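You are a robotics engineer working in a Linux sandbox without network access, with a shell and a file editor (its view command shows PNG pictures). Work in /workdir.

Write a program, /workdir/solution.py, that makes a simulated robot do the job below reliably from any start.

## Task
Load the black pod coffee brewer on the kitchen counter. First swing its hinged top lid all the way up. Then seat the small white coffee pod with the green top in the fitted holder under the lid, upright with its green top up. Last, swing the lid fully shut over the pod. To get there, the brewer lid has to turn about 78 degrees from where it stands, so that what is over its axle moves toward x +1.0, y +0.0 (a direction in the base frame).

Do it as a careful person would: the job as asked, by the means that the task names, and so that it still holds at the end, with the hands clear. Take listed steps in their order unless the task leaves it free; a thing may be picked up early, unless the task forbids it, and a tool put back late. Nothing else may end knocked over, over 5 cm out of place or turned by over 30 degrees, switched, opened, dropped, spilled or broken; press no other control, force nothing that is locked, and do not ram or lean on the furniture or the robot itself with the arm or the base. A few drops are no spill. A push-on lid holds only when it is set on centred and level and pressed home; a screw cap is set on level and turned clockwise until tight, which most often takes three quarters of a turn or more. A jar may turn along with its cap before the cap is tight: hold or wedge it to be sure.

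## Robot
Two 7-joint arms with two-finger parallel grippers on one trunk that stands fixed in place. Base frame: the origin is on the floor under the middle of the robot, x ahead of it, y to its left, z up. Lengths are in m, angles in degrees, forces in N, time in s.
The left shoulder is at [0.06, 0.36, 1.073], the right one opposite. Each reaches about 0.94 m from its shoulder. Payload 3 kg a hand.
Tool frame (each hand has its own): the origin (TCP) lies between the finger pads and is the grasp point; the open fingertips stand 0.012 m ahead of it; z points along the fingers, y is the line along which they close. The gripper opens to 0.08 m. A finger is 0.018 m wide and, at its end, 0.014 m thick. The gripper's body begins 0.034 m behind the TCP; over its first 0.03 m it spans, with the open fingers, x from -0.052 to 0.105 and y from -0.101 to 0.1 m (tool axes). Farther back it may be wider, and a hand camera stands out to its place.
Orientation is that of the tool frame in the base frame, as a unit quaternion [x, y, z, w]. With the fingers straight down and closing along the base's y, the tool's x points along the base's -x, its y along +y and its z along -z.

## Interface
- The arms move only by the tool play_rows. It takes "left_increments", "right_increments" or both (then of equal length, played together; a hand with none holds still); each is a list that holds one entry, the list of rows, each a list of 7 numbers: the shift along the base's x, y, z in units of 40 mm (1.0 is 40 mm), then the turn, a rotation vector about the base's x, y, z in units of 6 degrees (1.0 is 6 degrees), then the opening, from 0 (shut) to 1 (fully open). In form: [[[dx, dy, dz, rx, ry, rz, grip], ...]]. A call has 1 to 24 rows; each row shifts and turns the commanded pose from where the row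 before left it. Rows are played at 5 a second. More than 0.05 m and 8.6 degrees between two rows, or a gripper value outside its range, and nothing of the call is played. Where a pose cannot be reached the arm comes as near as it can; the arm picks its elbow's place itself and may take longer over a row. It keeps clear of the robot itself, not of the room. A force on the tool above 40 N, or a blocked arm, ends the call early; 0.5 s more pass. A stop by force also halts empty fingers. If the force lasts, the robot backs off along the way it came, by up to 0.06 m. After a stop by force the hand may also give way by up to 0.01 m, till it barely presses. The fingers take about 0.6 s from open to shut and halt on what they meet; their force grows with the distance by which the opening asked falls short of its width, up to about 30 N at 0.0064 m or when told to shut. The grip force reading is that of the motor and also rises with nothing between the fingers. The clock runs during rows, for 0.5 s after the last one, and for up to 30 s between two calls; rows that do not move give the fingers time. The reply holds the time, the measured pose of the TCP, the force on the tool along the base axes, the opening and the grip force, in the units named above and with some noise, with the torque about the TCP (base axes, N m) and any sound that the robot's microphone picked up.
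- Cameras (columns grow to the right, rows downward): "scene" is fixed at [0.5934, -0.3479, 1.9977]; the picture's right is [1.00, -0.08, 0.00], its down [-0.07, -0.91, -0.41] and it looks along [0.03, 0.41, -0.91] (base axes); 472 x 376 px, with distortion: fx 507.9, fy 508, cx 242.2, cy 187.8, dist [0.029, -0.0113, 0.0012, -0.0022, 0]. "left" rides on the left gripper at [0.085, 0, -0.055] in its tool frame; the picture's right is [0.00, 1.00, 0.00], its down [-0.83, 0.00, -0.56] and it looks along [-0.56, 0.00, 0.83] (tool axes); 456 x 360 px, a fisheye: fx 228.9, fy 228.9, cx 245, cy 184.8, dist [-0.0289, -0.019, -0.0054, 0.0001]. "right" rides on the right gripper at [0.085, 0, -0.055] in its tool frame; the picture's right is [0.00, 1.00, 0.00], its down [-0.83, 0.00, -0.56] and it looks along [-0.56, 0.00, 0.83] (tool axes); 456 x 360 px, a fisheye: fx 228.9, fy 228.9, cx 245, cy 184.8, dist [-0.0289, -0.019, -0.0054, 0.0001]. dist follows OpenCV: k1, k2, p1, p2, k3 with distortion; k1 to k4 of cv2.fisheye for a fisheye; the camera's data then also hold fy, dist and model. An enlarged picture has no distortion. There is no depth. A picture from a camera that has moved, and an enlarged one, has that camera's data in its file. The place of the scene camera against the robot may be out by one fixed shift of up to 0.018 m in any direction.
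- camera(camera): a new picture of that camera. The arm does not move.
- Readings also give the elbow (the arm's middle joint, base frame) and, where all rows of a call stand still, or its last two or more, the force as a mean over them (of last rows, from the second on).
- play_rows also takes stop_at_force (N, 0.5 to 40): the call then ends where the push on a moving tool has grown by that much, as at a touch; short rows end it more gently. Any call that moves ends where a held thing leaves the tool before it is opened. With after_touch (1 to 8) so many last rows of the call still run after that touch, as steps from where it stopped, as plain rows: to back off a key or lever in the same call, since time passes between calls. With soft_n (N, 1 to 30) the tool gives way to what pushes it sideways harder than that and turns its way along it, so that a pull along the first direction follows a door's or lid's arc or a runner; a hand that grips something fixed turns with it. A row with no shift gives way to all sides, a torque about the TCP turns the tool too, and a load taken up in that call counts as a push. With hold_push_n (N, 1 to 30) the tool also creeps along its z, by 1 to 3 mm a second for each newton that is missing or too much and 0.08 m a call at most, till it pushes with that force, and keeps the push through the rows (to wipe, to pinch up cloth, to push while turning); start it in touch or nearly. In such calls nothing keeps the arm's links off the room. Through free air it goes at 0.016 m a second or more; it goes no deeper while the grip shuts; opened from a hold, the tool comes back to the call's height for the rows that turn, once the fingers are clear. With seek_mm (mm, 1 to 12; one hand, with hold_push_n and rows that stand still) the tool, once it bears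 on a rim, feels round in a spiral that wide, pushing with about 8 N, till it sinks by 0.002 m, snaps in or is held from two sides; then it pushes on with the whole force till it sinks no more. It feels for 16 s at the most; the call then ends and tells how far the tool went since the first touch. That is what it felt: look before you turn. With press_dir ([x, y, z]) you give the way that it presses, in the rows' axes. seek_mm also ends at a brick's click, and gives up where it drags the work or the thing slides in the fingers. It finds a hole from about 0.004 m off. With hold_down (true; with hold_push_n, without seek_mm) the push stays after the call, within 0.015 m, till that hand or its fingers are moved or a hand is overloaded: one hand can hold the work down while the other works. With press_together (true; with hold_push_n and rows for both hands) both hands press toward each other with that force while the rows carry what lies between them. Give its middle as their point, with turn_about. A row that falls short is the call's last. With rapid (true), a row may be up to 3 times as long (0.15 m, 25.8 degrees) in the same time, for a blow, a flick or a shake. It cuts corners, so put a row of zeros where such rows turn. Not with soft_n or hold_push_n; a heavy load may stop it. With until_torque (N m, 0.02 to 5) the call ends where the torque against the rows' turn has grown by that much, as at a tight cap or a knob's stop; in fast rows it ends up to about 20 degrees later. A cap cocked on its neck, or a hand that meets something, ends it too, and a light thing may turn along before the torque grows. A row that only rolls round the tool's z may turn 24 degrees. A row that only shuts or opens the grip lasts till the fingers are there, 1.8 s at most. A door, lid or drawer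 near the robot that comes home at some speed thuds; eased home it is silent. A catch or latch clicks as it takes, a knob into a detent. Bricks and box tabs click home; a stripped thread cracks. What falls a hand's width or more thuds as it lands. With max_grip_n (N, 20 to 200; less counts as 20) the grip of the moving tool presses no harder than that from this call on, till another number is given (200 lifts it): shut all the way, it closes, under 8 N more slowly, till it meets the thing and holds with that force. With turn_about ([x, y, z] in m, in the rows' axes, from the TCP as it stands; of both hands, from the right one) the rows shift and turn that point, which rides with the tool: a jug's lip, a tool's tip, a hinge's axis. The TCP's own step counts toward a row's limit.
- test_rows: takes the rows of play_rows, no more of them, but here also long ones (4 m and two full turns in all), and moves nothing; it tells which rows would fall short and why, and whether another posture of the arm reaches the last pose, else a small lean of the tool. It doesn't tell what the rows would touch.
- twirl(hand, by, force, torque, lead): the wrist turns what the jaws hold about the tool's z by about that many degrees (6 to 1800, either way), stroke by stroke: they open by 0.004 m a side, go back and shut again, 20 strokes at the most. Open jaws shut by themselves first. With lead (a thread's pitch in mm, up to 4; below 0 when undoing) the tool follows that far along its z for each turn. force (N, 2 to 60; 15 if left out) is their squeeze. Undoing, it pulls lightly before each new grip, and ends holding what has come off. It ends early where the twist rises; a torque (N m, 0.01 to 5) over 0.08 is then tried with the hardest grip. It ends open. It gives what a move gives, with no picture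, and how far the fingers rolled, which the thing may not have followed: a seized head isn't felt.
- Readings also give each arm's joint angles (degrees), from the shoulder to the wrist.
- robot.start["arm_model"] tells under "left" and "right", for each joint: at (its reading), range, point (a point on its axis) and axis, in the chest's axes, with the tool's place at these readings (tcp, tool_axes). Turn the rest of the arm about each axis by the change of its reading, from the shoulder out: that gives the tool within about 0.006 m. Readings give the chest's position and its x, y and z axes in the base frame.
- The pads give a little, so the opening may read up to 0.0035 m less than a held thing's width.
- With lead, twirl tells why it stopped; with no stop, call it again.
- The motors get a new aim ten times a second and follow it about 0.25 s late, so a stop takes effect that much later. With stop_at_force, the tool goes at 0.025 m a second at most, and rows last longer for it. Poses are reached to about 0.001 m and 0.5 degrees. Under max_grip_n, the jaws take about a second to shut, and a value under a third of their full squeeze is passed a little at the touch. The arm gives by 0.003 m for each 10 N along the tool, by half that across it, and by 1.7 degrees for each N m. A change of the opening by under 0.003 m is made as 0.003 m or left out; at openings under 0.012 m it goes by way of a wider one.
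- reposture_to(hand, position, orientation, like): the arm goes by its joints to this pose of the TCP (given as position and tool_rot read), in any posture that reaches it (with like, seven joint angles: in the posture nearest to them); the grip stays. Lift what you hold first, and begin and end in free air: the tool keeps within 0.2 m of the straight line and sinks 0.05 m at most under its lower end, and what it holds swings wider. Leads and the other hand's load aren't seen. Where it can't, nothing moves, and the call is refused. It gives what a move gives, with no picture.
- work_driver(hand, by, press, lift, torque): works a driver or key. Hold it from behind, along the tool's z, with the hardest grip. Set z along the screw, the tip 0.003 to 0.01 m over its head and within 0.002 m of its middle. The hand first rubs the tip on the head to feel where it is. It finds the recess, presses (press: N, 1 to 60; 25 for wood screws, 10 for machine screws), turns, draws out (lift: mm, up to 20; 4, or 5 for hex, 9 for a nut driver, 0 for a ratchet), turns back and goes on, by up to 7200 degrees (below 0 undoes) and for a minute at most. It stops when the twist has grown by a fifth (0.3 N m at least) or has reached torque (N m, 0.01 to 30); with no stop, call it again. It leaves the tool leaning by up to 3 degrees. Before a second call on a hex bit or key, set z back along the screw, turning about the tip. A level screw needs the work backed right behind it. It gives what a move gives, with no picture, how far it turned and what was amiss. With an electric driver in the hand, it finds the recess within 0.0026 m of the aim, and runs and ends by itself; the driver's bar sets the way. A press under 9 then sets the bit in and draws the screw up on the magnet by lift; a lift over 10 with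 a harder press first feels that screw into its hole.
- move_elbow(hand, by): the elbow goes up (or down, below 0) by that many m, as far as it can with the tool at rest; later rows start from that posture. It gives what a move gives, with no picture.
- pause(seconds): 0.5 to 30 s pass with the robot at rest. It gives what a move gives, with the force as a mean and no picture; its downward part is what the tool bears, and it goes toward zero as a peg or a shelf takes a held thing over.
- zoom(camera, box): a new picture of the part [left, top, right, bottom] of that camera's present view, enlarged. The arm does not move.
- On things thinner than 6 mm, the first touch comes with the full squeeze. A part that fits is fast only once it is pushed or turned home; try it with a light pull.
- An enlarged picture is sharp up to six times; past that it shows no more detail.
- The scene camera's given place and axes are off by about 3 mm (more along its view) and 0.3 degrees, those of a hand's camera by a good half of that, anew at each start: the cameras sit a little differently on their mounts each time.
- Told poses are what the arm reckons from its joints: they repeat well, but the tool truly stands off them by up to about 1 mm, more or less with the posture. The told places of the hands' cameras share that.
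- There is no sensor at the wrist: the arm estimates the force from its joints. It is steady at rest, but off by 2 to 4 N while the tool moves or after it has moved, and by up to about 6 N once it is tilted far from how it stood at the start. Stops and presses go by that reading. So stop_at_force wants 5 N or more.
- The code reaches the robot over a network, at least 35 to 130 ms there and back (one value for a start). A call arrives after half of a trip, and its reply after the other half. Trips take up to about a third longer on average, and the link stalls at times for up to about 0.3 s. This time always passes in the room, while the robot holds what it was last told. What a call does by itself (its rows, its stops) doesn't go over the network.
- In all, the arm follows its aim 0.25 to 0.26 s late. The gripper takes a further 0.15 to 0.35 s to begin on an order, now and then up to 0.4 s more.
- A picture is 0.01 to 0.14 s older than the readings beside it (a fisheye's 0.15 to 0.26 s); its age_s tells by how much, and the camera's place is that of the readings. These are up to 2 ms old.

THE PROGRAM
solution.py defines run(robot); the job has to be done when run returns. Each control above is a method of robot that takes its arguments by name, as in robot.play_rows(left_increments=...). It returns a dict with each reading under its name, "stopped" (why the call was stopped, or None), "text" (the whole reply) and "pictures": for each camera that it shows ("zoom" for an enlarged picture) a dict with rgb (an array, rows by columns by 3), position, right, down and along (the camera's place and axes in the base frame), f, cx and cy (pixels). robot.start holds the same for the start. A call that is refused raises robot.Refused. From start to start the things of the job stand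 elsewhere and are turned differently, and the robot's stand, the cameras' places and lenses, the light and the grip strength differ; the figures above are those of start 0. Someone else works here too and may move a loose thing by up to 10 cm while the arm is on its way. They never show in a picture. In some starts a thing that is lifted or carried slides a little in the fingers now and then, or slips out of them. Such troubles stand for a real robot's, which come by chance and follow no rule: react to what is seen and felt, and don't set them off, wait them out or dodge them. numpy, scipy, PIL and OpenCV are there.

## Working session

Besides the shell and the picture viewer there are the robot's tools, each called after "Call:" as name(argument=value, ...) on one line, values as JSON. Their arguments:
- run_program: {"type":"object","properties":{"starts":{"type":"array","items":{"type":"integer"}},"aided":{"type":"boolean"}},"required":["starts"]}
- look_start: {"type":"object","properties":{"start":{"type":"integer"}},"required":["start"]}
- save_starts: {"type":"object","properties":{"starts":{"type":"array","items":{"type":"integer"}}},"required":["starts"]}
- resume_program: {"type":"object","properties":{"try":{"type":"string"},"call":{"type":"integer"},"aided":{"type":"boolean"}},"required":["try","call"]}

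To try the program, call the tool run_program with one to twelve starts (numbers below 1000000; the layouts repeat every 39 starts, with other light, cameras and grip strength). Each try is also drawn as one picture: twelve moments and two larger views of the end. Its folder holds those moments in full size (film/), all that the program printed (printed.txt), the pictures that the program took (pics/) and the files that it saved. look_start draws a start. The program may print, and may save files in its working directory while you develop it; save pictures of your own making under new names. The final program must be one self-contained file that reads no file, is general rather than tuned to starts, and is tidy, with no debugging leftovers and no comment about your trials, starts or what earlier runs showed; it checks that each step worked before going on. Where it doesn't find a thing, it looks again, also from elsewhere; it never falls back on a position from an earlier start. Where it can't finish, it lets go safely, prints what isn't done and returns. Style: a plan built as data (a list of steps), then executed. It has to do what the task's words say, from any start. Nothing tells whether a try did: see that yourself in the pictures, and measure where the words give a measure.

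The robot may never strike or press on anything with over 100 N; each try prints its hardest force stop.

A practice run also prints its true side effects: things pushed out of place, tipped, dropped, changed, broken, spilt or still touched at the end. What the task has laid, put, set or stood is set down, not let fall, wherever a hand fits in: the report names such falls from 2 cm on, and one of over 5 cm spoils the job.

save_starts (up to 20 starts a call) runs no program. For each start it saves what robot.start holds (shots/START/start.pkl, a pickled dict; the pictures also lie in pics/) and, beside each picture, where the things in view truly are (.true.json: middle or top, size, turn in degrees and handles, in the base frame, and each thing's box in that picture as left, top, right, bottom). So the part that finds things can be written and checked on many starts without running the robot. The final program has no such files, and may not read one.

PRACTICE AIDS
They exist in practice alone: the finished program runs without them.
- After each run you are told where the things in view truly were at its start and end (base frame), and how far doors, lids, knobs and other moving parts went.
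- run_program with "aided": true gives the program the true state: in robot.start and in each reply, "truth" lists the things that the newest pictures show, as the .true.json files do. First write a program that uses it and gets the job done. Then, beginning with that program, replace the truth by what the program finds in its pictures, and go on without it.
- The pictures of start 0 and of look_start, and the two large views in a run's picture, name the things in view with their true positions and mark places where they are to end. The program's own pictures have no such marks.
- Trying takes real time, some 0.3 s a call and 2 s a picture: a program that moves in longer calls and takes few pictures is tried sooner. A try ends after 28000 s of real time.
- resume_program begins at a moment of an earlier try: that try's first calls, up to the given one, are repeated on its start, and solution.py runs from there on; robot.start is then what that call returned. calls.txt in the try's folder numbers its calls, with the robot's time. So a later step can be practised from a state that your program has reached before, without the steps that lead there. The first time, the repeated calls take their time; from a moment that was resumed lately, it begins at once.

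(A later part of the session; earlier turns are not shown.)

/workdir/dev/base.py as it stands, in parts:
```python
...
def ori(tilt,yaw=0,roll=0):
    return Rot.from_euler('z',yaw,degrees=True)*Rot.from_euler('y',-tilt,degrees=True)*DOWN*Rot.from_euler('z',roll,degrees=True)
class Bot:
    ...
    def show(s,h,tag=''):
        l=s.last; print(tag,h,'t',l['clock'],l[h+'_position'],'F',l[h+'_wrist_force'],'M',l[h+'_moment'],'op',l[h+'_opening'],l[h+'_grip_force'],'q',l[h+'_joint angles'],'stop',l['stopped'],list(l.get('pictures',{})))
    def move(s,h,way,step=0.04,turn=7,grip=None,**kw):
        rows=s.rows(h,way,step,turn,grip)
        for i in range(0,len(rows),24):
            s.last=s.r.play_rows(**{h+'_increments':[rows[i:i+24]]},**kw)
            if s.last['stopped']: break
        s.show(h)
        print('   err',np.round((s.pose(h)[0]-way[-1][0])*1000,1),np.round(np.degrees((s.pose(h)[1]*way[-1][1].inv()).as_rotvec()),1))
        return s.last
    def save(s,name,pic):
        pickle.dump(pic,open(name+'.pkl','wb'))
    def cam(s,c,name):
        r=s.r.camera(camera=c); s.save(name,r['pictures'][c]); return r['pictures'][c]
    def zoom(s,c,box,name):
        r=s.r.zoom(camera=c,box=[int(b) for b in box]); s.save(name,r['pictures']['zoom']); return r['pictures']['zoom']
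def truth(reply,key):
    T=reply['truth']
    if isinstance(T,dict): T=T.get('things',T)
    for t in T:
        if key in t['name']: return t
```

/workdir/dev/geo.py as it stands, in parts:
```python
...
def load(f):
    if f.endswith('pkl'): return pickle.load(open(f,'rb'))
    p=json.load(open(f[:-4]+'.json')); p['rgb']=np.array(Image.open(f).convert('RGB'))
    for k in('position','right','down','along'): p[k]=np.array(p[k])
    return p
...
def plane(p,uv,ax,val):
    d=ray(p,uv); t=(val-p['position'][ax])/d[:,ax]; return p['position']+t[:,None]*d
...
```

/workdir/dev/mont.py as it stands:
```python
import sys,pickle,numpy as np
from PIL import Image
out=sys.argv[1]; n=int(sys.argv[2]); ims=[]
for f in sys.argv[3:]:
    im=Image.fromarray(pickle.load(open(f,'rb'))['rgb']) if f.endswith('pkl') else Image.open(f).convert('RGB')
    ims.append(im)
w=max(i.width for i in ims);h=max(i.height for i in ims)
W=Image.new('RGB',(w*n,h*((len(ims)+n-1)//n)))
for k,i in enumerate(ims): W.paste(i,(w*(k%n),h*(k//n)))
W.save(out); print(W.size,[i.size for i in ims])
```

```bash
cd /workdir/runs/005_start0; head -22 printed.txt | cut -c1-220;  python3 ../../dev/mont.py ../../pics/a.png 4 r1.pkl s0.pkl r2.pkl s_80.pkl r3.pkl r4.pkl r4z.pkl s1.pkl r5.pkl r5z.pkl s2.pkl
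```

```text
 right t 4.2 [0.597, -0.1193, 1.1833] F [-0.2, -0.4, 3.0] M [0.19, 0.07, 0.28] op 0.0324 0.0 q [-10.9, -15.1, 35.1, 131.2, -123.9, 25.4, 49.6] stop None []
   err [ 0.1  0.7 -0.1] [-0.  -0.3  0.3]
 right t 7.3 [0.6526, -0.1207, 1.1729] F [-0.4, 0.0, 4.1] M [0.12, 0.15, 0.2] op 0.0324 0.0 q [-11.8, -3.9, 34.9, 123.0, -126.7, 28.0, 46.9] stop None []
   err [-0.4 -0.7 -0.6] [0.  0.4 0.1]
 right t 9.4 [0.6526, -0.1204, 1.1731] F [-0.3, 0.4, 3.9] M [0.16, 0.1, 0.21] op 0.0096 19.1 q [-11.7, -3.9, 35.0, 123.1, -125.9, 28.5, 46.2] stop None []
 right t 10.4 [0.6531, -0.1197, 1.1799] F [12.6, 2.6, 0.1] M [-0.16, 0.1, 0.29] op 0.01 20.0 q [-11.8, -4.3, 34.7, 122.4, -125.0, 27.0, 45.3] stop None []
   err [-0.2  0.3 -0.9] [ 0.1 -0.  -0. ]
3
 right t 11.4 [0.6538, -0.1198, 1.1885] F [-0.2, -1.1, 0.7] M [0.1, 0.22, 0.26] op 0.0096 18.5 q [-12.1, -4.7, 34.3, 121.5, -122.4, 25.1, 42.6] stop None []
   err [-0.1  0.2  0.4] [0.1 0.1 0.1]
6
 right t 12.4 [0.6553, -0.1196, 1.1985] F [0.9, 2.0, 0.5] M [0.29, 0.21, 0.33] op 0.0096 19.2 q [-12.4, -5.0, 33.9, 120.4, -118.9, 22.9, 38.9] stop None []
   err [-0.1  0.4  0.7] [ 0.1 -0.   0.2]
10
 right t 13.6 [0.6618, -0.1199, 1.221] F [-0.5, 3.7, 0.7] M [0.35, 0.25, 0.23] op 0.0097 19.1 q [-13.1, -5.1, 33.1, 117.8, -108.8, 19.1, 28.1] stop None []
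   err [-0.   0.1 -0.3] [ 0.1 -0.1  0.2]
20
 right t 15.1 [0.6727, -0.1199, 1.2438] F [-1.3, 3.3, 0.9] M [0.25, 0.06, 0.16] op 0.0097 18.7 q [-13.4, -4.2, 32.4, 115.2, -94.8, 17.5, 13.3] stop None []
   err [0.4 0.1 0.5] [-0.3  0.2 -0.3]
30
 right t 16.3 [0.6867, -0.1202, 1.2628] F [-0.7, 3.0, 0.2] M [0.16, 0.16, 0.2] op 0.0097 18.6 q [-13.3, -2.6, 31.7, 112.3, -83.1, 16.6, 1.0] stop None []
   err [ 0.3 -0.2 -0.4] [ 0.2 -0.2  0.1]
(1888, 1368) [(456, 360), (472, 376), (456, 360), (472, 376), (456, 360), (456, 360), (456, 456), (472, 376), (456, 360), (456, 456), (472, 376)]
```

View /workdir/pics/a.png

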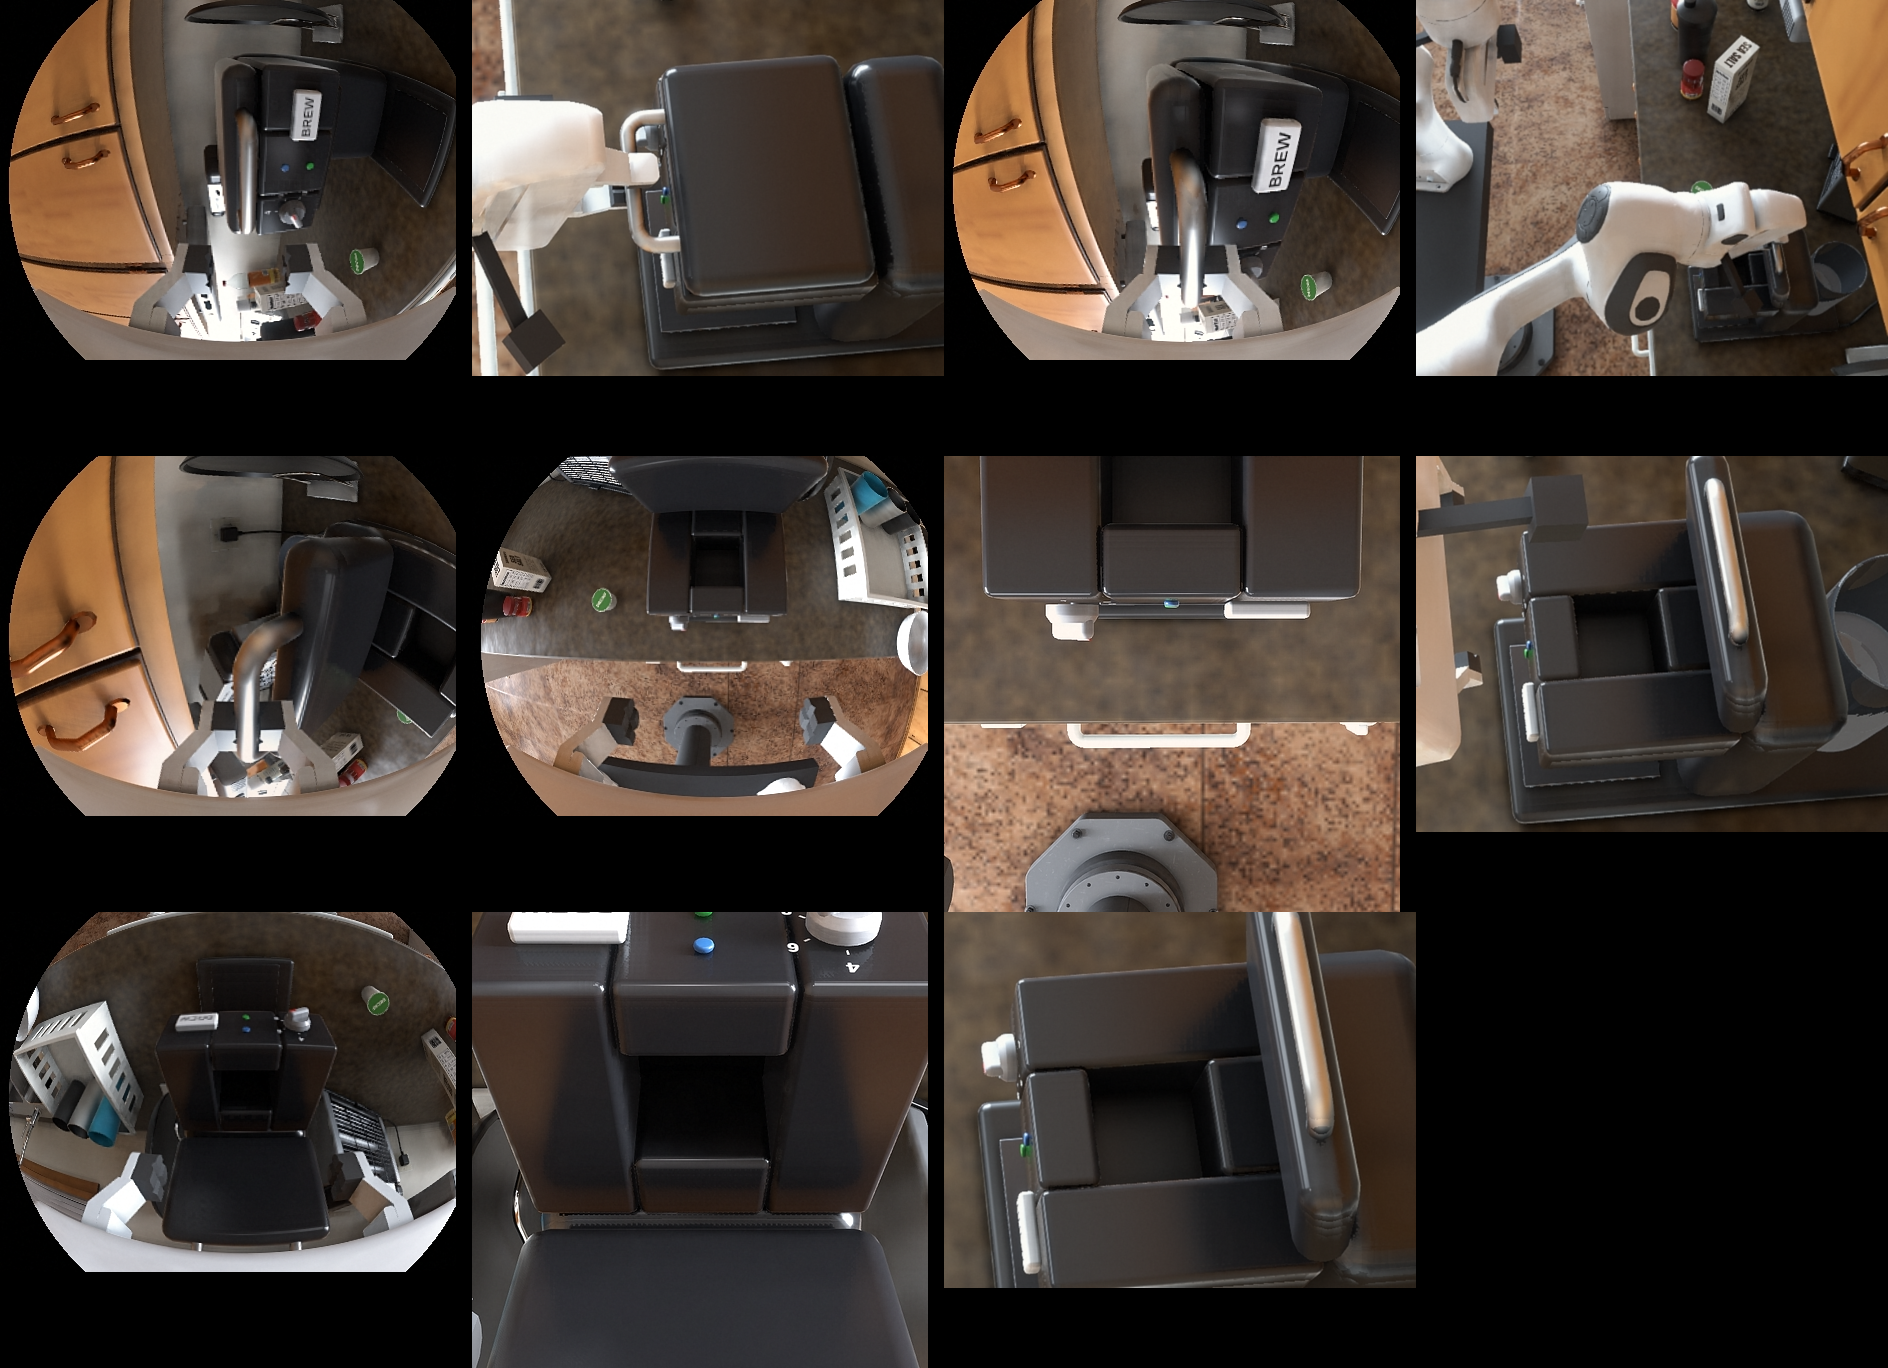

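```bash
cd /workdir/dev; python3 -c "
from geo import *
np.set_printoptions(precision=4,suppress=True)
D='../runs/005_start0/'
a=load(D+'r4z.pkl');b=load(D+'r5z.pkl');s=load(D+'s2.pkl')
print(a['position'],b['position'])
for z in(1.155,1.16,1.165):
  print(z,plane(b,[(163,143),(305,143),(230,143),(230,247),(165,250),(297,250),(230,72),(230,300),(230,319)],2,z))
print(plane(a,[(230,68),(160,40),(298,40),(230,140),(40,100),(416,100)],2,1.16))
print(plane(b,[(232,33)],0,0.677))
im=Image.fromarray(np.uint8(255*(b['rgb']/255.)**0.5)).resize((912,912),Image.LANCZOS)
im2=Image.fromarray(np.uint8(255*(s['rgb']/255.)**0.5)).resize((944,752),Image.LANCZOS)
W=Image.new('RGB',(1856,912));W.paste(im,(0,0));W.paste(im2,(912,0));W.save('../pics/a.png')
"
cd ..; cat > dev/e3.py <<'E'
def run(robot):
    b=Bot(robot)
    pod=truth(robot.start,'pod'); P=np.array(pod['centre']); top=P+[0,0,0.022]
    R=ori(40,0)
    b.move('left',[(top-R.apply([0,0,0.12]),R)])
    b.cam('left','l0')
    b.move('right',[(top+[-0.13,-0.13,0.09],ori(55,50))])
    for k,(dz,back) in enumerate([(0,0.009),(0,0.006),(0,0.0),(-0.015,0.0)]):
        T=top+[0,0,dz-0.0015]-R.apply([0,0,back])
        b.move('left',[(T,R)],step=0.015,grip=1)
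        b.last=robot.play_rows(left_increments=[[[0,0,0,0,0,0,0]]],max_grip_n=20); b.grip['left']=0; b.show('left','GRIP')
        b.move('left',[(T+[0,0,0.02],R)],step=0.008)
        p=b.cam('left','l%da'%k)
        r=robot.camera(camera='right'); b.save('r%d'%k,r['pictures']['right']); print(truth(r,'coffee pod'), T+[0,0,0.02])
        b.move('left',[(T,R)],step=0.008)
        b.last=robot.play_rows(left_increments=[[[0,0,0,0,0,0,1]]]); b.grip['left']=1
        r=robot.camera(camera='left');print(truth(r,'coffee pod'))
E
cat dev/base.py dev/e3.py > solution.py
```

```text
[ 0.6716 -0.1204  1.3834] [ 0.5797 -0.1193  1.2932]
1.155 [[ 0.7083 -0.1398  1.155 ]
 [ 0.7084 -0.0946  1.155 ]
 [ 0.7083 -0.1185  1.155 ]
 [ 0.7634 -0.1184  1.155 ]
 [ 0.7653 -0.1439  1.155 ]
 [ 0.7654 -0.0921  1.155 ]
 [ 0.681  -0.1186  1.155 ]
 [ 0.8021 -0.1183  1.155 ]
 [ 0.8185 -0.1182  1.155 ]]
1.16 [[ 0.7036 -0.1391  1.16  ]
 [ 0.7037 -0.0955  1.16  ]
 [ 0.7037 -0.1185  1.16  ]
 [ 0.7567 -0.1184  1.16  ]
 [ 0.7586 -0.143   1.16  ]
 [ 0.7587 -0.093   1.16  ]
 [ 0.6774 -0.1186  1.16  ]
 [ 0.794  -0.1183  1.16  ]
 [ 0.8099 -0.1183  1.16  ]]
1.165 [[ 0.699  -0.1384  1.165 ]
 [ 0.6991 -0.0964  1.165 ]
 [ 0.699  -0.1186  1.165 ]
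 [ 0.7501 -0.1184  1.165 ]
 [ 0.7518 -0.1421  1.165 ]
 [ 0.752  -0.094   1.165 ]
 [ 0.6737 -0.1186  1.165 ]
 [ 0.786  -0.1184  1.165 ]
 [ 0.8012 -0.1183  1.165 ]]
[[ 0.7098 -0.121   1.16  ]
 [ 0.7202 -0.095   1.16  ]
 [ 0.7199 -0.1464  1.16  ]
 [ 0.683  -0.1209  1.16  ]
 [ 0.6983 -0.0496  1.16  ]
 [ 0.6975 -0.1908  1.16  ]]
[[ 0.677  -0.1179  1.1417]]
```

View /workdir/pics/a.png

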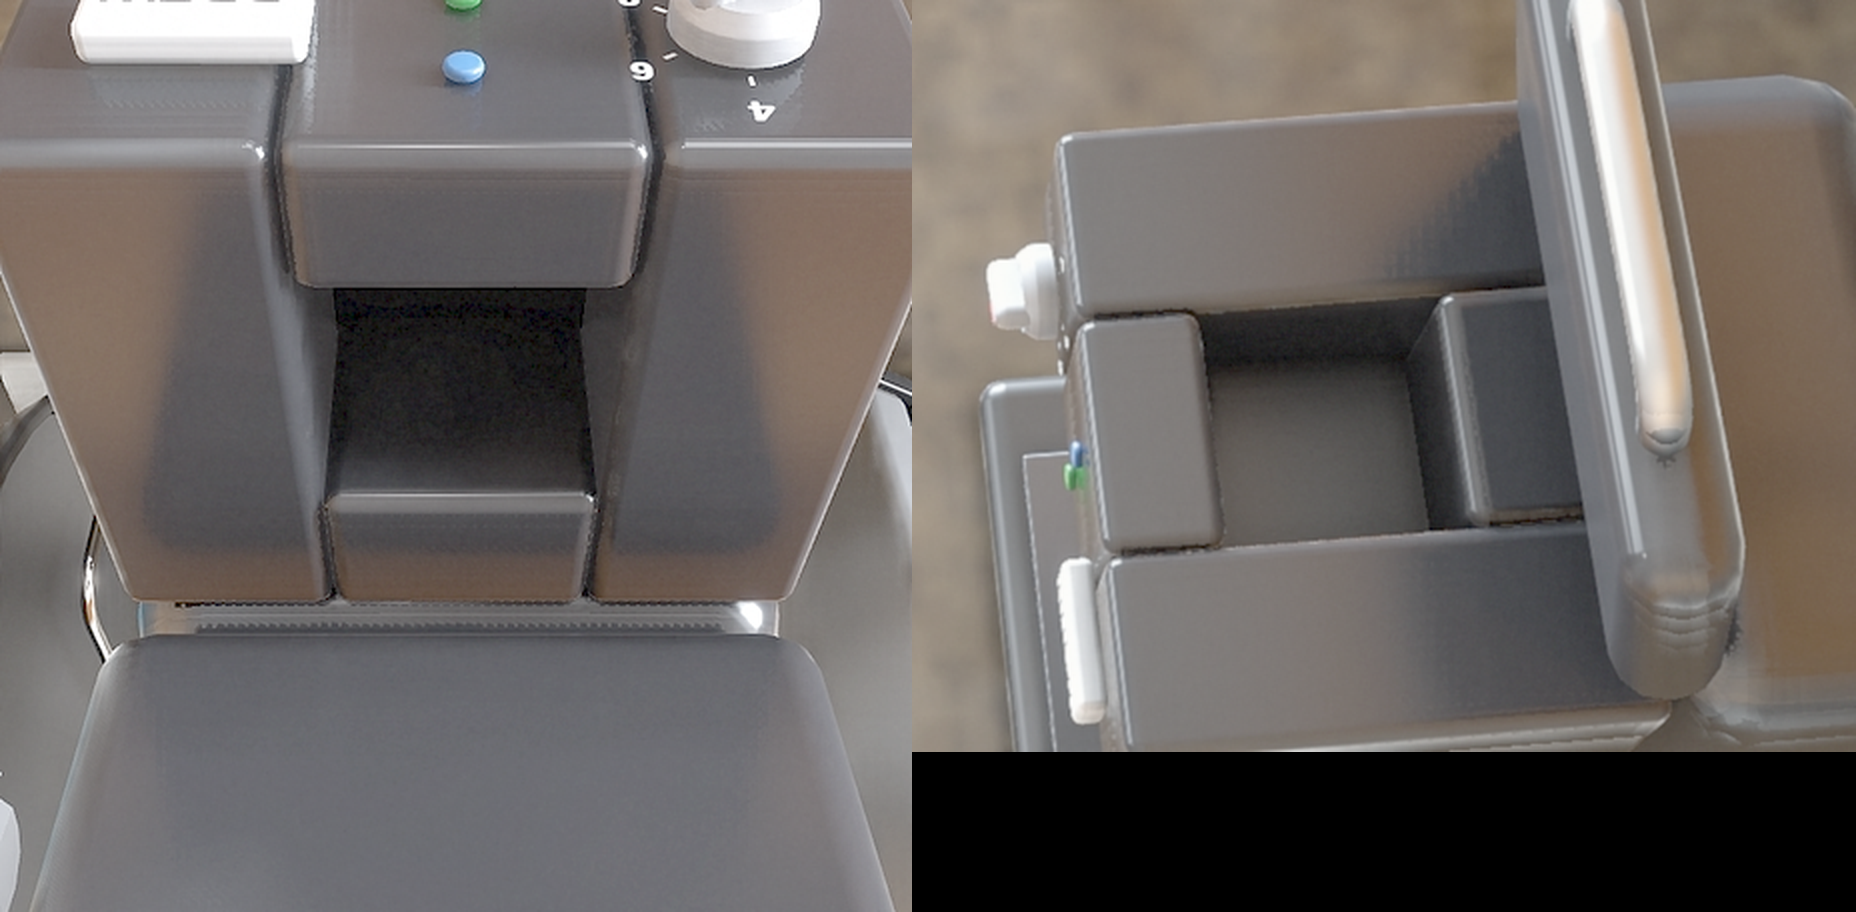

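Call:
run_program(starts=[0], aided=true)

```text
start 0: the program ran to its end; ended at 39 s after 35 calls; force stops 0; side effects: none; picture: runs/006_start0/film.png
truly, at the start (base frame, m): brewer lid middle [0.735, -0.12, 1.173], turned to -0.0 degrees (shut 0.0, open 80.0); decaf coffee pod middle [0.725, 0.121, 0.932], turned -38.0 degrees; cup size dial middle [0.672, -0.078, 1.132], turned to 60.0 degrees (shut 0.0, open 120.0); brew button middle [0.676, -0.16, 1.132], slid to -0.0 (shut 0.0, open 0.003)
truly, at the end (base frame, m): brewer lid middle [0.735, -0.12, 1.173], turned to -0.0 degrees (shut 0.0, open 80.0); decaf coffee pod middle [0.726, 0.121, 0.932], turned -38.0 degrees; cup size dial middle [0.672, -0.078, 1.132], turned to 60.0 degrees (shut 0.0, open 120.0); brew button middle [0.676, -0.16, 1.132], slid to -0.0 (shut 0.0, open 0.003); dishwasher start button middle [0.576, 0.045, 0.812], slid to -0.0 (shut 0.0, open 0.003); pod coffee brewer middle [0.825, -0.12, 1.04], turned -90.0 degrees; sea salt box middle [0.82, 0.37, 1.01], turned -135.0 degrees; chili flakes jar middle [0.735, 0.415, 0.962], turned -135.0 degrees; brewer water tank middle [0.925, -0.12, 1.028], turned 180.0 degrees; bug lamp tray middle [1.087, 0.184, 0.93], slid to 0.0 (shut 0.0, open 0.06); bug lamp middle [1.095, 0.18, 1.06], turned -118.0 degrees; shaker cup middle [0.75, 0.525, 0.993], turned 180.0 degrees; shaker lid middle [0.75, 0.525, 1.099], turned 180.0 degrees
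truly, parts that move: brewer lid turns from 0 (shut) to 80 (open) degrees: -0 at the start, -0 to -0 on the way, -0 at the end; cup size dial turns from 0 (shut) to 120 (open) degrees: 60 at the start, 60 to 60 on the way, 60 at the end; brew button slides from 0 (shut) to 3 (open) mm: -0 at the start, -0 to -0 on the way, -0 at the end; dishwasher start button slides from 0 (shut) to 3 (open) mm: -0 at the start, -0 to -0 on the way, -0 at the end; radio tuning knob turns from 0 (shut) to 240 (open) degrees: 40 at the start, 40 to 40 on the way, 40 at the end; dishwasher dial turns from 0 (shut) to 120 (open) degrees: 0 at the start, 0 to 0 on the way, 0 at the end; bug lamp tray slides from 0 (shut) to 60 (open) mm: 0 at the start, 0 to 0 on the way, 0 at the end
, 'tilt': 0, 'foot_top_z': [0.93, 0.975]} [0.72114327 0.121      0.97709627]
 left t 21.7 [0.7216, 0.1203, 0.9575] F [0.9, -0.1, 3.2] M [-0.24, 0.47, 0.02] op 0.0411 18.2 q [14.6, 25.5, 2.3, 110.4, -66.7, 12.5, 78.4] stop None []
   err [ 0.5 -0.7  0.4] [ 0.1 -0.2  0. ]
{'name': 'decaf coffee pod', 'centre': [0.726, 0.122, 0.932], 'size': [0.03, 0.03, 0.044], 'yaw': -38.0, 'tilt': 0, 'foot_top_z': [0.91, 0.954]}
 left t 24.3 [0.725, 0.1215, 0.9525] F [0.5, -0.4, 2.2] M [-0.21, 0.38, 0.04] op 0.08 0.0 q [14.6, 26.5, 2.0, 109.7, -66.9, 12.2, 78.6] stop None []
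   err [ 0.   0.5 -0. ] [ 0.  -0.1  0. ]
GRIP left t 26.7 [0.725, 0.1216, 0.9527] F [0.5, -0.3, 2.2] M [-0.23, 0.39, 0.0] op 0.0413 18.0 q [14.6, 26.5, 2.0, 109.7, -67.0, 12.2, 78.6] stop None []
 left t 28.0 [0.7241, 0.1205, 0.9713] F [-0.2, 0.3, 1.5] M [-0.04, 0.12, -0.12] op 0.0413 17.9 q [13.4, 24.4, 3.8, 110.5, -63.4, 13.5, 74.8] stop None []
   err [-0.9 -0.5 -1.2] [-0.  -0.1  0.1]
{'name': 'decaf coffee pod', 'centre': [0.725, 0.12, 0.951], 'size': [0.03, 0.03, 0.044], 'yaw': -38.0, 'tilt': 0, 'foot_top_z': [0.929, 0.973]} [0.725  0.121  0.9725]
 left t 29.4 [0.725, 0.1217, 0.9533] F [0.6, -0.3, 2.0] M [-0.32, 0.33, 0.22] op 0.0413 17.9 q [14.0, 26.4, 2.6, 109.8, -65.3, 12.1, 76.4] stop None []
   err [0.  0.7 0.8] [ 0.   0.4 -0.5]
{'name': 'decaf coffee pod', 'centre': [0.726, 0.122, 0.932], 'size': [0.03, 0.03, 0.044], 'yaw': -38.0, 'tilt': 0, 'foot_top_z': [0.91, 0.954]}
 left t 32.0 [0.725, 0.1207, 0.9373] F [-0.2, -1.0, 2.1] M [-0.02, 0.17, 0.1] op 0.08 0.2 q [16.2, 28.2, 0.0, 108.9, -69.7, 11.1, 81.9] stop None []
   err [ 0.  -0.3 -0.2] [ 0.  -0.2  0. ]
GRIP left t 34.5 [0.7251, 0.1209, 0.9374] F [-0.2, -1.0, 1.9] M [-0.01, 0.16, 0.09] op 0.0417 17.7 q [16.2, 28.2, 0.0, 108.9, -69.6, 11.1, 81.8] stop None []
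 left t 35.7 [0.7249, 0.1205, 0.9575] F [-0.3, -1.8, 1.4] M [-0.1, 0.06, 0.13] op 0.0417 18.2 q [14.8, 25.9, 2.0, 109.8, -65.7, 12.4, 77.5] stop None []
   err [-0.1 -0.5 -0. ] [-0.1 -0.1  0.1]
{'name': 'decaf coffee pod', 'centre': [0.726, 0.12, 0.952], 'size': [0.03, 0.03, 0.044], 'yaw': -38.0, 'tilt': 0, 'foot_top_z': [0.93, 0.974]} [0.725  0.121  0.9575]
 left t 37.3 [0.7256, 0.1212, 0.9377] F [0.5, -1.6, 3.3] M [0.14, 0.36, 0.01] op 0.0417 17.9 q [15.9, 28.1, 0.4, 109.0, -68.2, 11.3, 80.3] stop None []
   err [0.6 0.2 0.2] [0.1 0.3 0. ]
{'name': 'decaf coffee pod', 'centre': [0.726, 0.121, 0.932], 'size': [0.03, 0.03, 0.044], 'yaw': -38.0, 'tilt': 0, 'foot_top_z': [0.91, 0.954]}
```

```bash
cd /workdir/runs/006_start0; grep -E "GRIP|name" printed.txt | cut -c1-200;  python3 ../../dev/mont.py ../../pics/a.png 4 l0.pkl l0a.pkl l1a.pkl l3a.pkl r0.pkl r1.pkl r3.pkl
```

```text
GRIP left t 11.4 [0.7195, 0.1215, 0.9596] F [0.4, -0.3, 1.9] M [-0.04, 0.33, -0.08] op 0.0408 17.6 q [14.1, 25.0, 2.8, 110.9, -66.8, 12.6, 78.4] stop None []
{'name': 'decaf coffee pod', 'centre': [0.725, 0.121, 0.952], 'size': [0.03, 0.03, 0.044], 'yaw': -38.0, 'tilt': 0, 'foot_top_z': [0.93, 0.974]} [0.71921491 0.121      0.9793944 ]
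{'name': 'decaf coffee pod', 'centre': [0.725, 0.122, 0.932], 'size': [0.03, 0.03, 0.044], 'yaw': -38.0, 'tilt': 0, 'foot_top_z': [0.91, 0.954]}
GRIP left t 19.0 [0.7208, 0.1202, 0.9574] F [0.2, 0.9, 1.2] M [-0.3, 0.28, -0.18] op 0.0411 17.9 q [13.9, 25.5, 3.2, 110.5, -65.4, 13.0, 77.1] stop None []
{'name': 'decaf coffee pod', 'centre': [0.726, 0.121, 0.952], 'size': [0.03, 0.03, 0.044], 'yaw': -38.0, 'tilt': 0, 'foot_top_z': [0.93, 0.975]} [0.72114327 0.121      0.97709627]
{'name': 'decaf coffee pod', 'centre': [0.726, 0.122, 0.932], 'size': [0.03, 0.03, 0.044], 'yaw': -38.0, 'tilt': 0, 'foot_top_z': [0.91, 0.954]}
GRIP left t 26.7 [0.725, 0.1216, 0.9527] F [0.5, -0.3, 2.2] M [-0.23, 0.39, 0.0] op 0.0413 18.0 q [14.6, 26.5, 2.0, 109.7, -67.0, 12.2, 78.6] stop None []
{'name': 'decaf coffee pod', 'centre': [0.725, 0.12, 0.951], 'size': [0.03, 0.03, 0.044], 'yaw': -38.0, 'tilt': 0, 'foot_top_z': [0.929, 0.973]} [0.725  0.121  0.9725]
{'name': 'decaf coffee pod', 'centre': [0.726, 0.122, 0.932], 'size': [0.03, 0.03, 0.044], 'yaw': -38.0, 'tilt': 0, 'foot_top_z': [0.91, 0.954]}
GRIP left t 34.5 [0.7251, 0.1209, 0.9374] F [-0.2, -1.0, 1.9] M [-0.01, 0.16, 0.09] op 0.0417 17.7 q [16.2, 28.2, 0.0, 108.9, -69.6, 11.1, 81.8] stop None []
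{'name': 'decaf coffee pod', 'centre': [0.726, 0.12, 0.952], 'size': [0.03, 0.03, 0.044], 'yaw': -38.0, 'tilt': 0, 'foot_top_z': [0.93, 0.974]} [0.725  0.121  0.9575]
{'name': 'decaf coffee pod', 'centre': [0.726, 0.121, 0.932], 'size': [0.03, 0.03, 0.044], 'yaw': -38.0, 'tilt': 0, 'foot_top_z': [0.91, 0.954]}
(1824, 720) [(456, 360), (456, 360), (456, 360), (456, 360), (456, 360), (456, 360), (456, 360)]
```

View /workdir/pics/a.png

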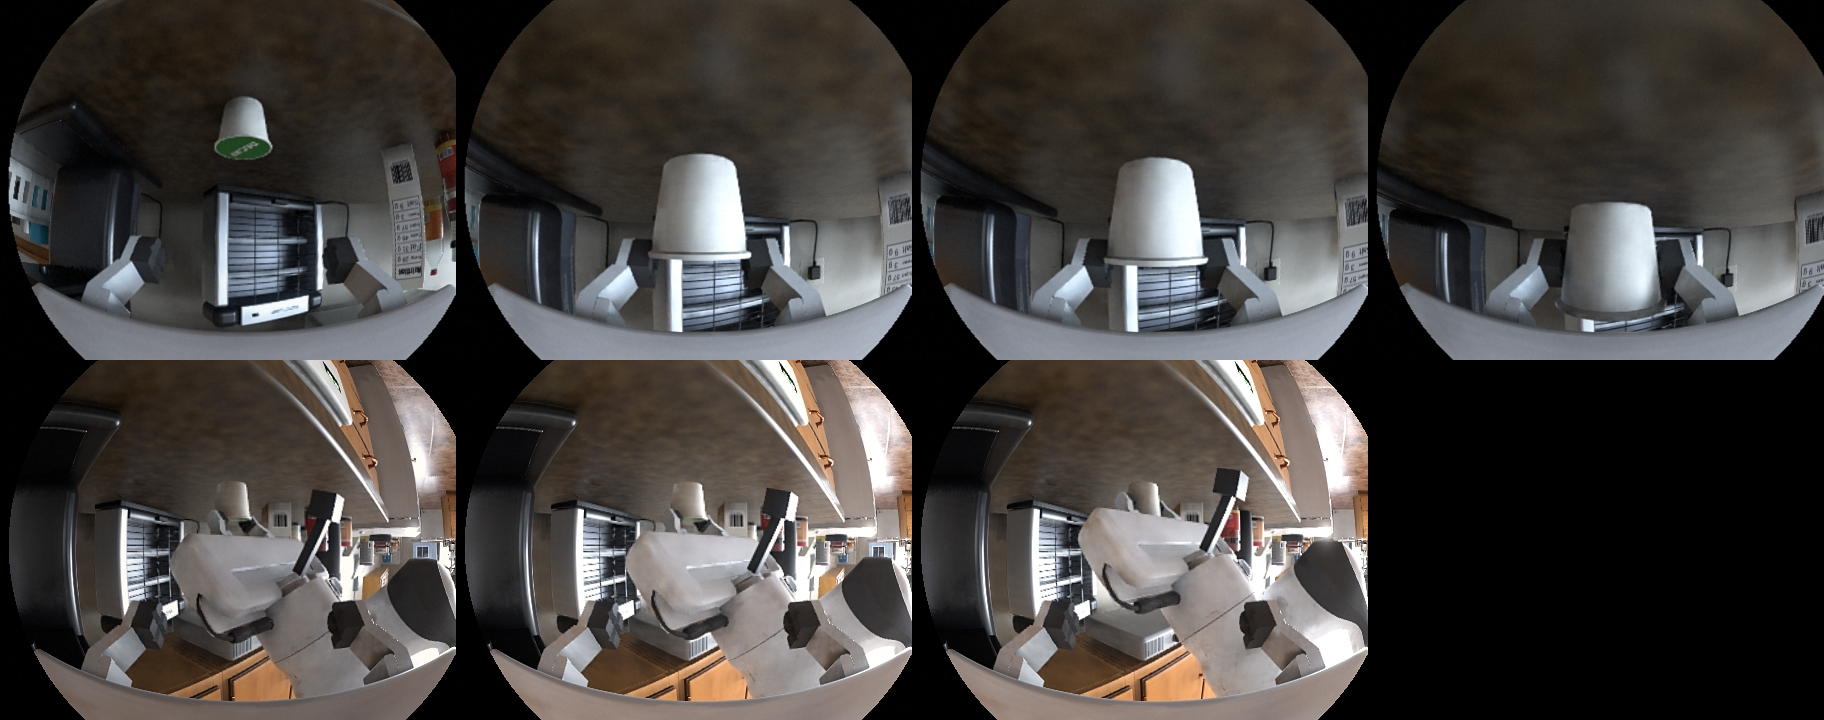

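```bash
cd /workdir; cat > dev/e4.py <<'E'
def run(robot):
    import sys,io
    b=Bot(robot); LOG=open('log.txt','w'); out=sys.stdout; sys.stdout=LOG
    def say(*a): print(*a); print(*a,file=out)
    lid=truth(robot.start,'lid')
    H=np.array(lid['handles'][0]); V=np.array(lid['pivot'])
    def bar(a): return V+Rot.from_euler('y',a,degrees=True).apply(H-V)
    def pose(a,back=0.003):
        R=ori(80-20*a/80,0,-90); return bar(a)-R.apply([0,0,back]),R
    def grip(h,g):
        b.last=robot.play_rows(**{h+'_increments':[[[0,0,0,0,0,0,g]]]},max_grip_n=20); b.grip[h]=g; b.show(h,'GRIP')
    def pod(h,tag,c=None):
        r=robot.camera(camera=c or h); b.save(tag,r['pictures'][c or h]); t=truth(r,'coffee pod')
        if t is None and c is None: return pod(h,tag+'s','scene')
        if t: say(tag,r['clock'],t['centre'],t['tilt'],np.round((np.array(t['centre'])-r[h+'_position'])*1000).tolist(),r[h+'_opening'])
        else: say(tag,'unseen')
        return t
    b.move('right',[(H+[-0.13,0,0.10],ori(45,0,-45)),pose(0,0.06)],grip=0.4)
    b.move('right',[pose(0)],step=0.015,stop_at_force=10)
    grip('right',0)
    b.move('right',[pose(a) for a in (2,4,6)],step=0.008)
    b.move('right',[pose(a) for a in range(10,76,4)],step=0.012)
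    b.move('right',[pose(a) for a in range(76,84,2)],step=0.012,stop_at_force=6)
    grip('right',0.25)
    b.move('right',[pose(80,0.06)],step=0.015)
    b.move('right',[(np.array([0.45,-0.3,1.3]),ori(40))],grip=1)
    def pick(h,P,R):
        T=P+[0,0,0.022+0.003]-R.apply([0,0,0.0])
        b.move(h,[(T+[0,0,0.15]-R.apply([0,0,0.12]),R),(T-R.apply([0,0,0.10]),R)],grip=1)
        t=pod(h,h+'pre')
        P=np.array(t['centre']); T=P+[0,0,0.022+0.003]
        b.move(h,[(T-R.apply([0,0,0.05]),R),(T,R)],step=0.02)
        grip(h,0); pod(h,h+'grip')
        b.move(h,[(T+[0,0,0.03],R)],step=0.015); pod(h,h+'lift')
        return T
    P=np.array(truth(robot.start,'pod')['centre'])
    R=ori(40,25 if P[1]-V[1]>0.37 else 0)
    T=pick('left',P,R)
    S=np.array([V[0]-0.16,V[1]+0.17,T[2]])
    b.move('left',[(T+[-0.04,0,0.04],R),(S+[0,0,0.04],ori(40))],step=0.03); pod('left','carry')
    if b.last['left_opening']<0.03: return
    b.move('left',[(S,ori(40))],step=0.012); grip('left',1)
    b.move('left',[(S+[-0.06,0,0.07],ori(40)),(np.array([0.42,0.35,1.25]),ori(40))])
    R=ori(40,15)
    T=pick('right',S-[0,0,0.025],R)
    Ho=V+[-0.06,0,-0.012]
    b.move('right',[(T+[0,0,0.27],ori(40))],step=0.03); pod('right','high')
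    b.move('right',[(Ho+[-0.06,0,0.065],ori(40))],step=0.03); pod('right','front')
    if b.last['right_opening']<0.03: return
    b.move('right',[(Ho+[0,0,0.058],ori(40))],step=0.02); t=pod('right','over')
    b.zoom('right',[145,60,345,300],'overz')
    d=np.array(t['centre'])-b.pose('right')[0]; d[2]=0
    b.move('right',[(Ho-d+[0,0,0.058],ori(40)),(Ho-d+[0,0,0.005],ori(40))],step=0.01,stop_at_force=6); pod('right','down')
    say('tcp z',b.pose('right')[0][2],b.last['stopped'],b.last['right_wrist_force'])
    grip('right',0.7)
    b.move('right',[(Ho+[-0.01,0,0.05],ori(40)),(Ho+[-0.05,0,0.12],ori(30))],step=0.02); pod('right','seated')
    b.move('right',[(pose(80,0.14)[0],ori(50,0,-45)),pose(80,0.06)],grip=0.4)
    b.cam('right','open')
    b.move('right',[pose(80)],step=0.015,stop_at_force=10)
    grip('right',0)
    b.move('right',[pose(a) for a in range(76,4,-4)],step=0.012)
    b.move('right',[pose(a) for a in (6,4,2,0,-1,-2,-3)],step=0.012,stop_at_force=15)
    say('shut',b.pose('right')[0]-pose(0)[0],b.last['right_wrist_force'],b.last['stopped'],[l for l in b.last['text'].split('\n') if 'sound' in l or 'hear' in l or 'click' in l])
    b.move('right',[pose(0)]); grip('right',0.4)
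    b.move('right',[pose(0,0.1)])
    b.cam('right','shut')
    LOG.close(); sys.stdout=out
E
cat dev/base.py dev/e4.py > solution.py
```

```text
(no output)
```

Call:
run_program(starts=[1,3,5,7], aided=true)

```text
start 1: the program crashed; ended at 27 s after 11 calls; force stops 0; side effects: none; picture: runs/007_start1/film.png
truly, at the start (base frame, m): brewer lid middle [0.735, -0.07, 1.173], turned to -0.0 degrees (shut 0.0, open 80.0); decaf coffee pod middle [0.614, 0.188, 0.932], turned 91.0 degrees; cup size dial middle [0.672, -0.028, 1.132], turned to 60.0 degrees (shut 0.0, open 120.0)
truly, at the end (base frame, m): brewer lid middle [0.786, -0.07, 1.231], turned to 79.3 degrees (shut 0.0, open 80.0); decaf coffee pod middle [0.614, 0.188, 0.932], turned 91.0 degrees; pod holder top [0.736, -0.069, 1.11], turned -90.0 degrees; dishwasher start button middle [0.576, 0.095, 0.812], slid to -0.0 (shut 0.0, open 0.003); cup size dial middle [0.673, -0.027, 1.132], turned to 60.0 degrees (shut 0.0, open 120.0); brew button middle [0.677, -0.109, 1.132], slid to -0.0 (shut 0.0, open 0.003); chili flakes jar middle [0.735, 0.465, 0.962], turned -135.0 degrees; sea salt box middle [0.82, 0.42, 1.01], turned -135.0 degrees; pod coffee brewer middle [0.826, -0.07, 1.04], turned -90.0 degrees; shaker cup middle [0.75, 0.575, 0.993], turned 180.0 degrees; shaker lid middle [0.75, 0.575, 1.099], turned 180.0 degrees
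truly, parts that move: brewer lid turns from 0 (shut) to 80 (open) degrees: -0 at the start, -0 to 80 on the way, 79.3 at the end; cup size dial turns from 0 (shut) to 120 (open) degrees: 60 at the start, 60 to 60 on the way, 60 at the end; brew button slides from 0 (shut) to 3 (open) mm: -0 at the start, -0 to -0 on the way, -0 at the end; dishwasher start button slides from 0 (shut) to 3 (open) mm: -0 at the start, -0 to -0 on the way, -0 at the end; dishwasher dial turns from 0 (shut) to 120 (open) degrees: 0 at the start, 0 to 0 on the way, 0 at the end
Traceback (most recent call last):
  File "solution.py", line 79, in run
    T=pick('left',P,R)
  File "solution.py", line 71, in pick
    t=pod(h,h+'pre')
  File "solution.py", line 56, in pod
    if t: say(tag,r['clock'],t['centre'],t['tilt'],np.round((np.array(t['centre'])-r[h+'_position'])*1000).tolist(),r[h+'_opening'])
                  ~^^^^^^^^^
KeyError: 'clock'

start 3: the program crashed; ended at 27 s after 11 calls; force stops 0; side effects: none; picture: runs/007_start3/film.png
truly, at the start (base frame, m): brewer lid middle [0.835, -0.12, 1.173], turned to -0.0 degrees (shut 0.0, open 80.0); decaf coffee pod middle [0.79, 0.037, 0.932], turned -144.0 degrees
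truly, at the end (base frame, m): brewer lid middle [0.885, -0.12, 1.231], turned to 79.1 degrees (shut 0.0, open 80.0); decaf coffee pod middle [0.79, 0.037, 0.932], turned -144.0 degrees; pod holder top [0.835, -0.12, 1.11], turned -90.0 degrees; cup size dial middle [0.772, -0.078, 1.132], turned to 60.0 degrees (shut 0.0, open 120.0); brew button middle [0.776, -0.16, 1.132], slid to -0.0 (shut 0.0, open 0.003); dishwasher start button middle [0.676, 0.045, 0.812], slid to -0.0 (shut 0.0, open 0.003); pod coffee brewer middle [0.925, -0.12, 1.04], turned -90.0 degrees; brewer water tank middle [1.025, -0.12, 1.028], turned 180.0 degrees; sea salt box middle [0.92, 0.37, 1.01], turned -135.0 degrees; chili flakes jar middle [0.835, 0.415, 0.962], turned -135.0 degrees; dishwasher dial middle [0.672, -0.305, 0.795], turned to 0.0 degrees (shut 0.0, open 120.0)
truly, parts that move: brewer lid turns from 0 (shut) to 80 (open) degrees: -0 at the start, -0 to 80 on the way, 79.1 at the end; cup size dial turns from 0 (shut) to 120 (open) degrees: 60 at the start, 60 to 60 on the way, 60 at the end; brew button slides from 0 (shut) to 3 (open) mm: -0 at the start, -0 to -0 on the way, -0 at the end; dishwasher dial turns from 0 (shut) to 120 (open) degrees: 0 at the start, 0 to 0 on the way, 0 at the end; dishwasher start button slides from 0 (shut) to 3 (open) mm: -0 at the start, -0 to -0 on the way, -0 at the end
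Traceback (most recent call last):
  File "solution.py", line 79, in run
    T=pick('left',P,R)
  File "solution.py", line 71, in pick
    t=pod(h,h+'pre')
  File "solution.py", line 56, in pod
    if t: say(tag,r['clock'],t['centre'],t['tilt'],np.round((np.array(t['centre'])-r[h+'_position'])*1000).tolist(),r[h+'_opening'])
                  ~^^^^^^^^^
KeyError: 'clock'

start 5: the program crashed; ended at 29 s after 11 calls; force stops 0; side effects: none; picture: runs/007_start5/film.png
truly, at the start (base frame, m): brewer lid middle [0.785, -0.17, 1.173], turned to -0.0 degrees (shut 0.0, open 80.0); decaf coffee pod middle [0.708, 0.05, 0.932], turned -106.0 degrees
truly, at the end (base frame, m): brewer lid middle [0.835, -0.17, 1.231], turned to 78.8 degrees (shut 0.0, open 80.0); decaf coffee pod middle [0.708, 0.05, 0.932], turned -106.0 degrees; pod holder top [0.786, -0.17, 1.11], turned -90.0 degrees; cup size dial middle [0.723, -0.127, 1.132], turned to 60.0 degrees (shut 0.0, open 120.0); dishwasher start button middle [0.626, -0.005, 0.812], slid to -0.0 (shut 0.0, open 0.003); brew button middle [0.726, -0.209, 1.132], slid to -0.0 (shut 0.0, open 0.003); pod coffee brewer middle [0.876, -0.17, 1.04], turned -90.0 degrees; chili flakes jar middle [0.785, 0.365, 0.962], turned -135.0 degrees; sea salt box middle [0.87, 0.32, 1.01], turned -135.0 degrees; brewer water tank middle [0.976, -0.17, 1.028], turned 180.0 degrees
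truly, parts that move: brewer lid turns from 0 (shut) to 80 (open) degrees: -0 at the start, -0 to 80 on the way, 78.8 at the end; cup size dial turns from 0 (shut) to 120 (open) degrees: 60 at the start, 60 to 60 on the way, 60 at the end; brew button slides from 0 (shut) to 3 (open) mm: -0 at the start, -0 to -0 on the way, -0 at the end; dishwasher start button slides from 0 (shut) to 3 (open) mm: -0 at the start, -0 to -0 on the way, -0 at the end; dishwasher dial turns from 0 (shut) to 120 (open) degrees: 0 at the start, 0 to 0 on the way, 0 at the end
Traceback (most recent call last):
  File "solution.py", line 79, in run
    T=pick('left',P,R)
  File "solution.py", line 71, in pick
    t=pod(h,h+'pre')
  File "solution.py", line 56, in pod
    if t: say(tag,r['clock'],t['centre'],t['tilt'],np.round((np.array(t['centre'])-r[h+'_position'])*1000).tolist(),r[h+'_opening'])
                  ~^^^^^^^^^
KeyError: 'clock'

start 7: the program crashed; ended at 26 s after 11 calls; force stops 0; side effects: none; picture: runs/007_start7/film.png
truly, at the start (base frame, m): brewer lid middle [0.785, -0.07, 1.173], turned to -0.0 degrees (shut 0.0, open 80.0); decaf coffee pod middle [0.877, 0.185, 0.932], turned 69.0 degrees
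truly, at the end (base frame, m): brewer lid middle [0.835, -0.07, 1.231], turned to 80.0 degrees (shut 0.0, open 80.0); decaf coffee pod middle [0.877, 0.185, 0.932], turned 69.0 degrees; pod holder top [0.785, -0.069, 1.11], turned -90.0 degrees; sea salt box middle [0.87, 0.42, 1.01], turned -135.0 degrees; cup size dial middle [0.722, -0.027, 1.132], turned to 60.0 degrees (shut 0.0, open 120.0); pod coffee brewer middle [0.875, -0.07, 1.04], turned -90.0 degrees; chili flakes jar middle [0.785, 0.465, 0.962], turned -135.0 degrees; brewer water tank middle [0.975, -0.07, 1.028], turned 180.0 degrees; dishwasher start button middle [0.626, 0.095, 0.812], slid to -0.0 (shut 0.0, open 0.003); brew button middle [0.726, -0.109, 1.132], slid to -0.0 (shut 0.0, open 0.003); bug lamp middle [1.145, 0.23, 1.06], turned -118.0 degrees; bug lamp tray middle [1.137, 0.234, 0.93], slid to 0.0 (shut 0.0, open 0.06); radio tuning knob middle [0.929, 0.465, 1.258], turned to 40.0 degrees (shut 0.0, open 240.0)
truly, parts that move: brewer lid turns from 0 (shut) to 80 (open) degrees: -0 at the start, -0 to 80 on the way, 80 at the end; cup size dial turns from 0 (shut) to 120 (open) degrees: 60 at the start, 60 to 60 on the way, 60 at the end; brew button slides from 0 (shut) to 3 (open) mm: -0 at the start, -0 to -0 on the way, -0 at the end; dishwasher dial turns from 0 (shut) to 120 (open) degrees: 0 at the start, 0 to 0 on the way, 0 at the end; bug lamp tray slides from 0 (shut) to 60 (open) mm: 0 at the start, 0 to 0 on the way, 0 at the end; radio tuning knob turns from 0 (shut) to 240 (open) degrees: 40 at the start, 40 to 40 on the way, 40 at the end; dishwasher start button slides from 0 (shut) to 3 (open) mm: -0 at the start, -0 to -0 on the way, -0 at the end
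Traceback (most recent call last):
  File "solution.py", line 79, in run
    T=pick('left',P,R)
  File "solution.py", line 71, in pick
    t=pod(h,h+'pre')
  File "solution.py", line 56, in pod
    if t: say(tag,r['clock'],t['centre'],t['tilt'],np.round((np.array(t['centre'])-r[h+'_position'])*1000).tolist(),r[h+'_opening'])
                  ~^^^^^^^^^
KeyError: 'clock'
```

```bash
cd /workdir; sed -i "s/say(tag,r\['clock'\],t\['centre'\],t\['tilt'\],np.round((np.array(t\['centre'\])-r\[h+'_position'\])\*1000).tolist(),r\[h+'_opening'\])/say(tag,b.last['clock'],t['centre'],t['tilt'],np.round((np.array(t['centre'])-b.last[h+'_position'])*1000).astype(int).tolist(),b.last[h+'_opening'])/" dev/e4.py; cat dev/base.py dev/e4.py > solution.py
```

```text
(no output)
```

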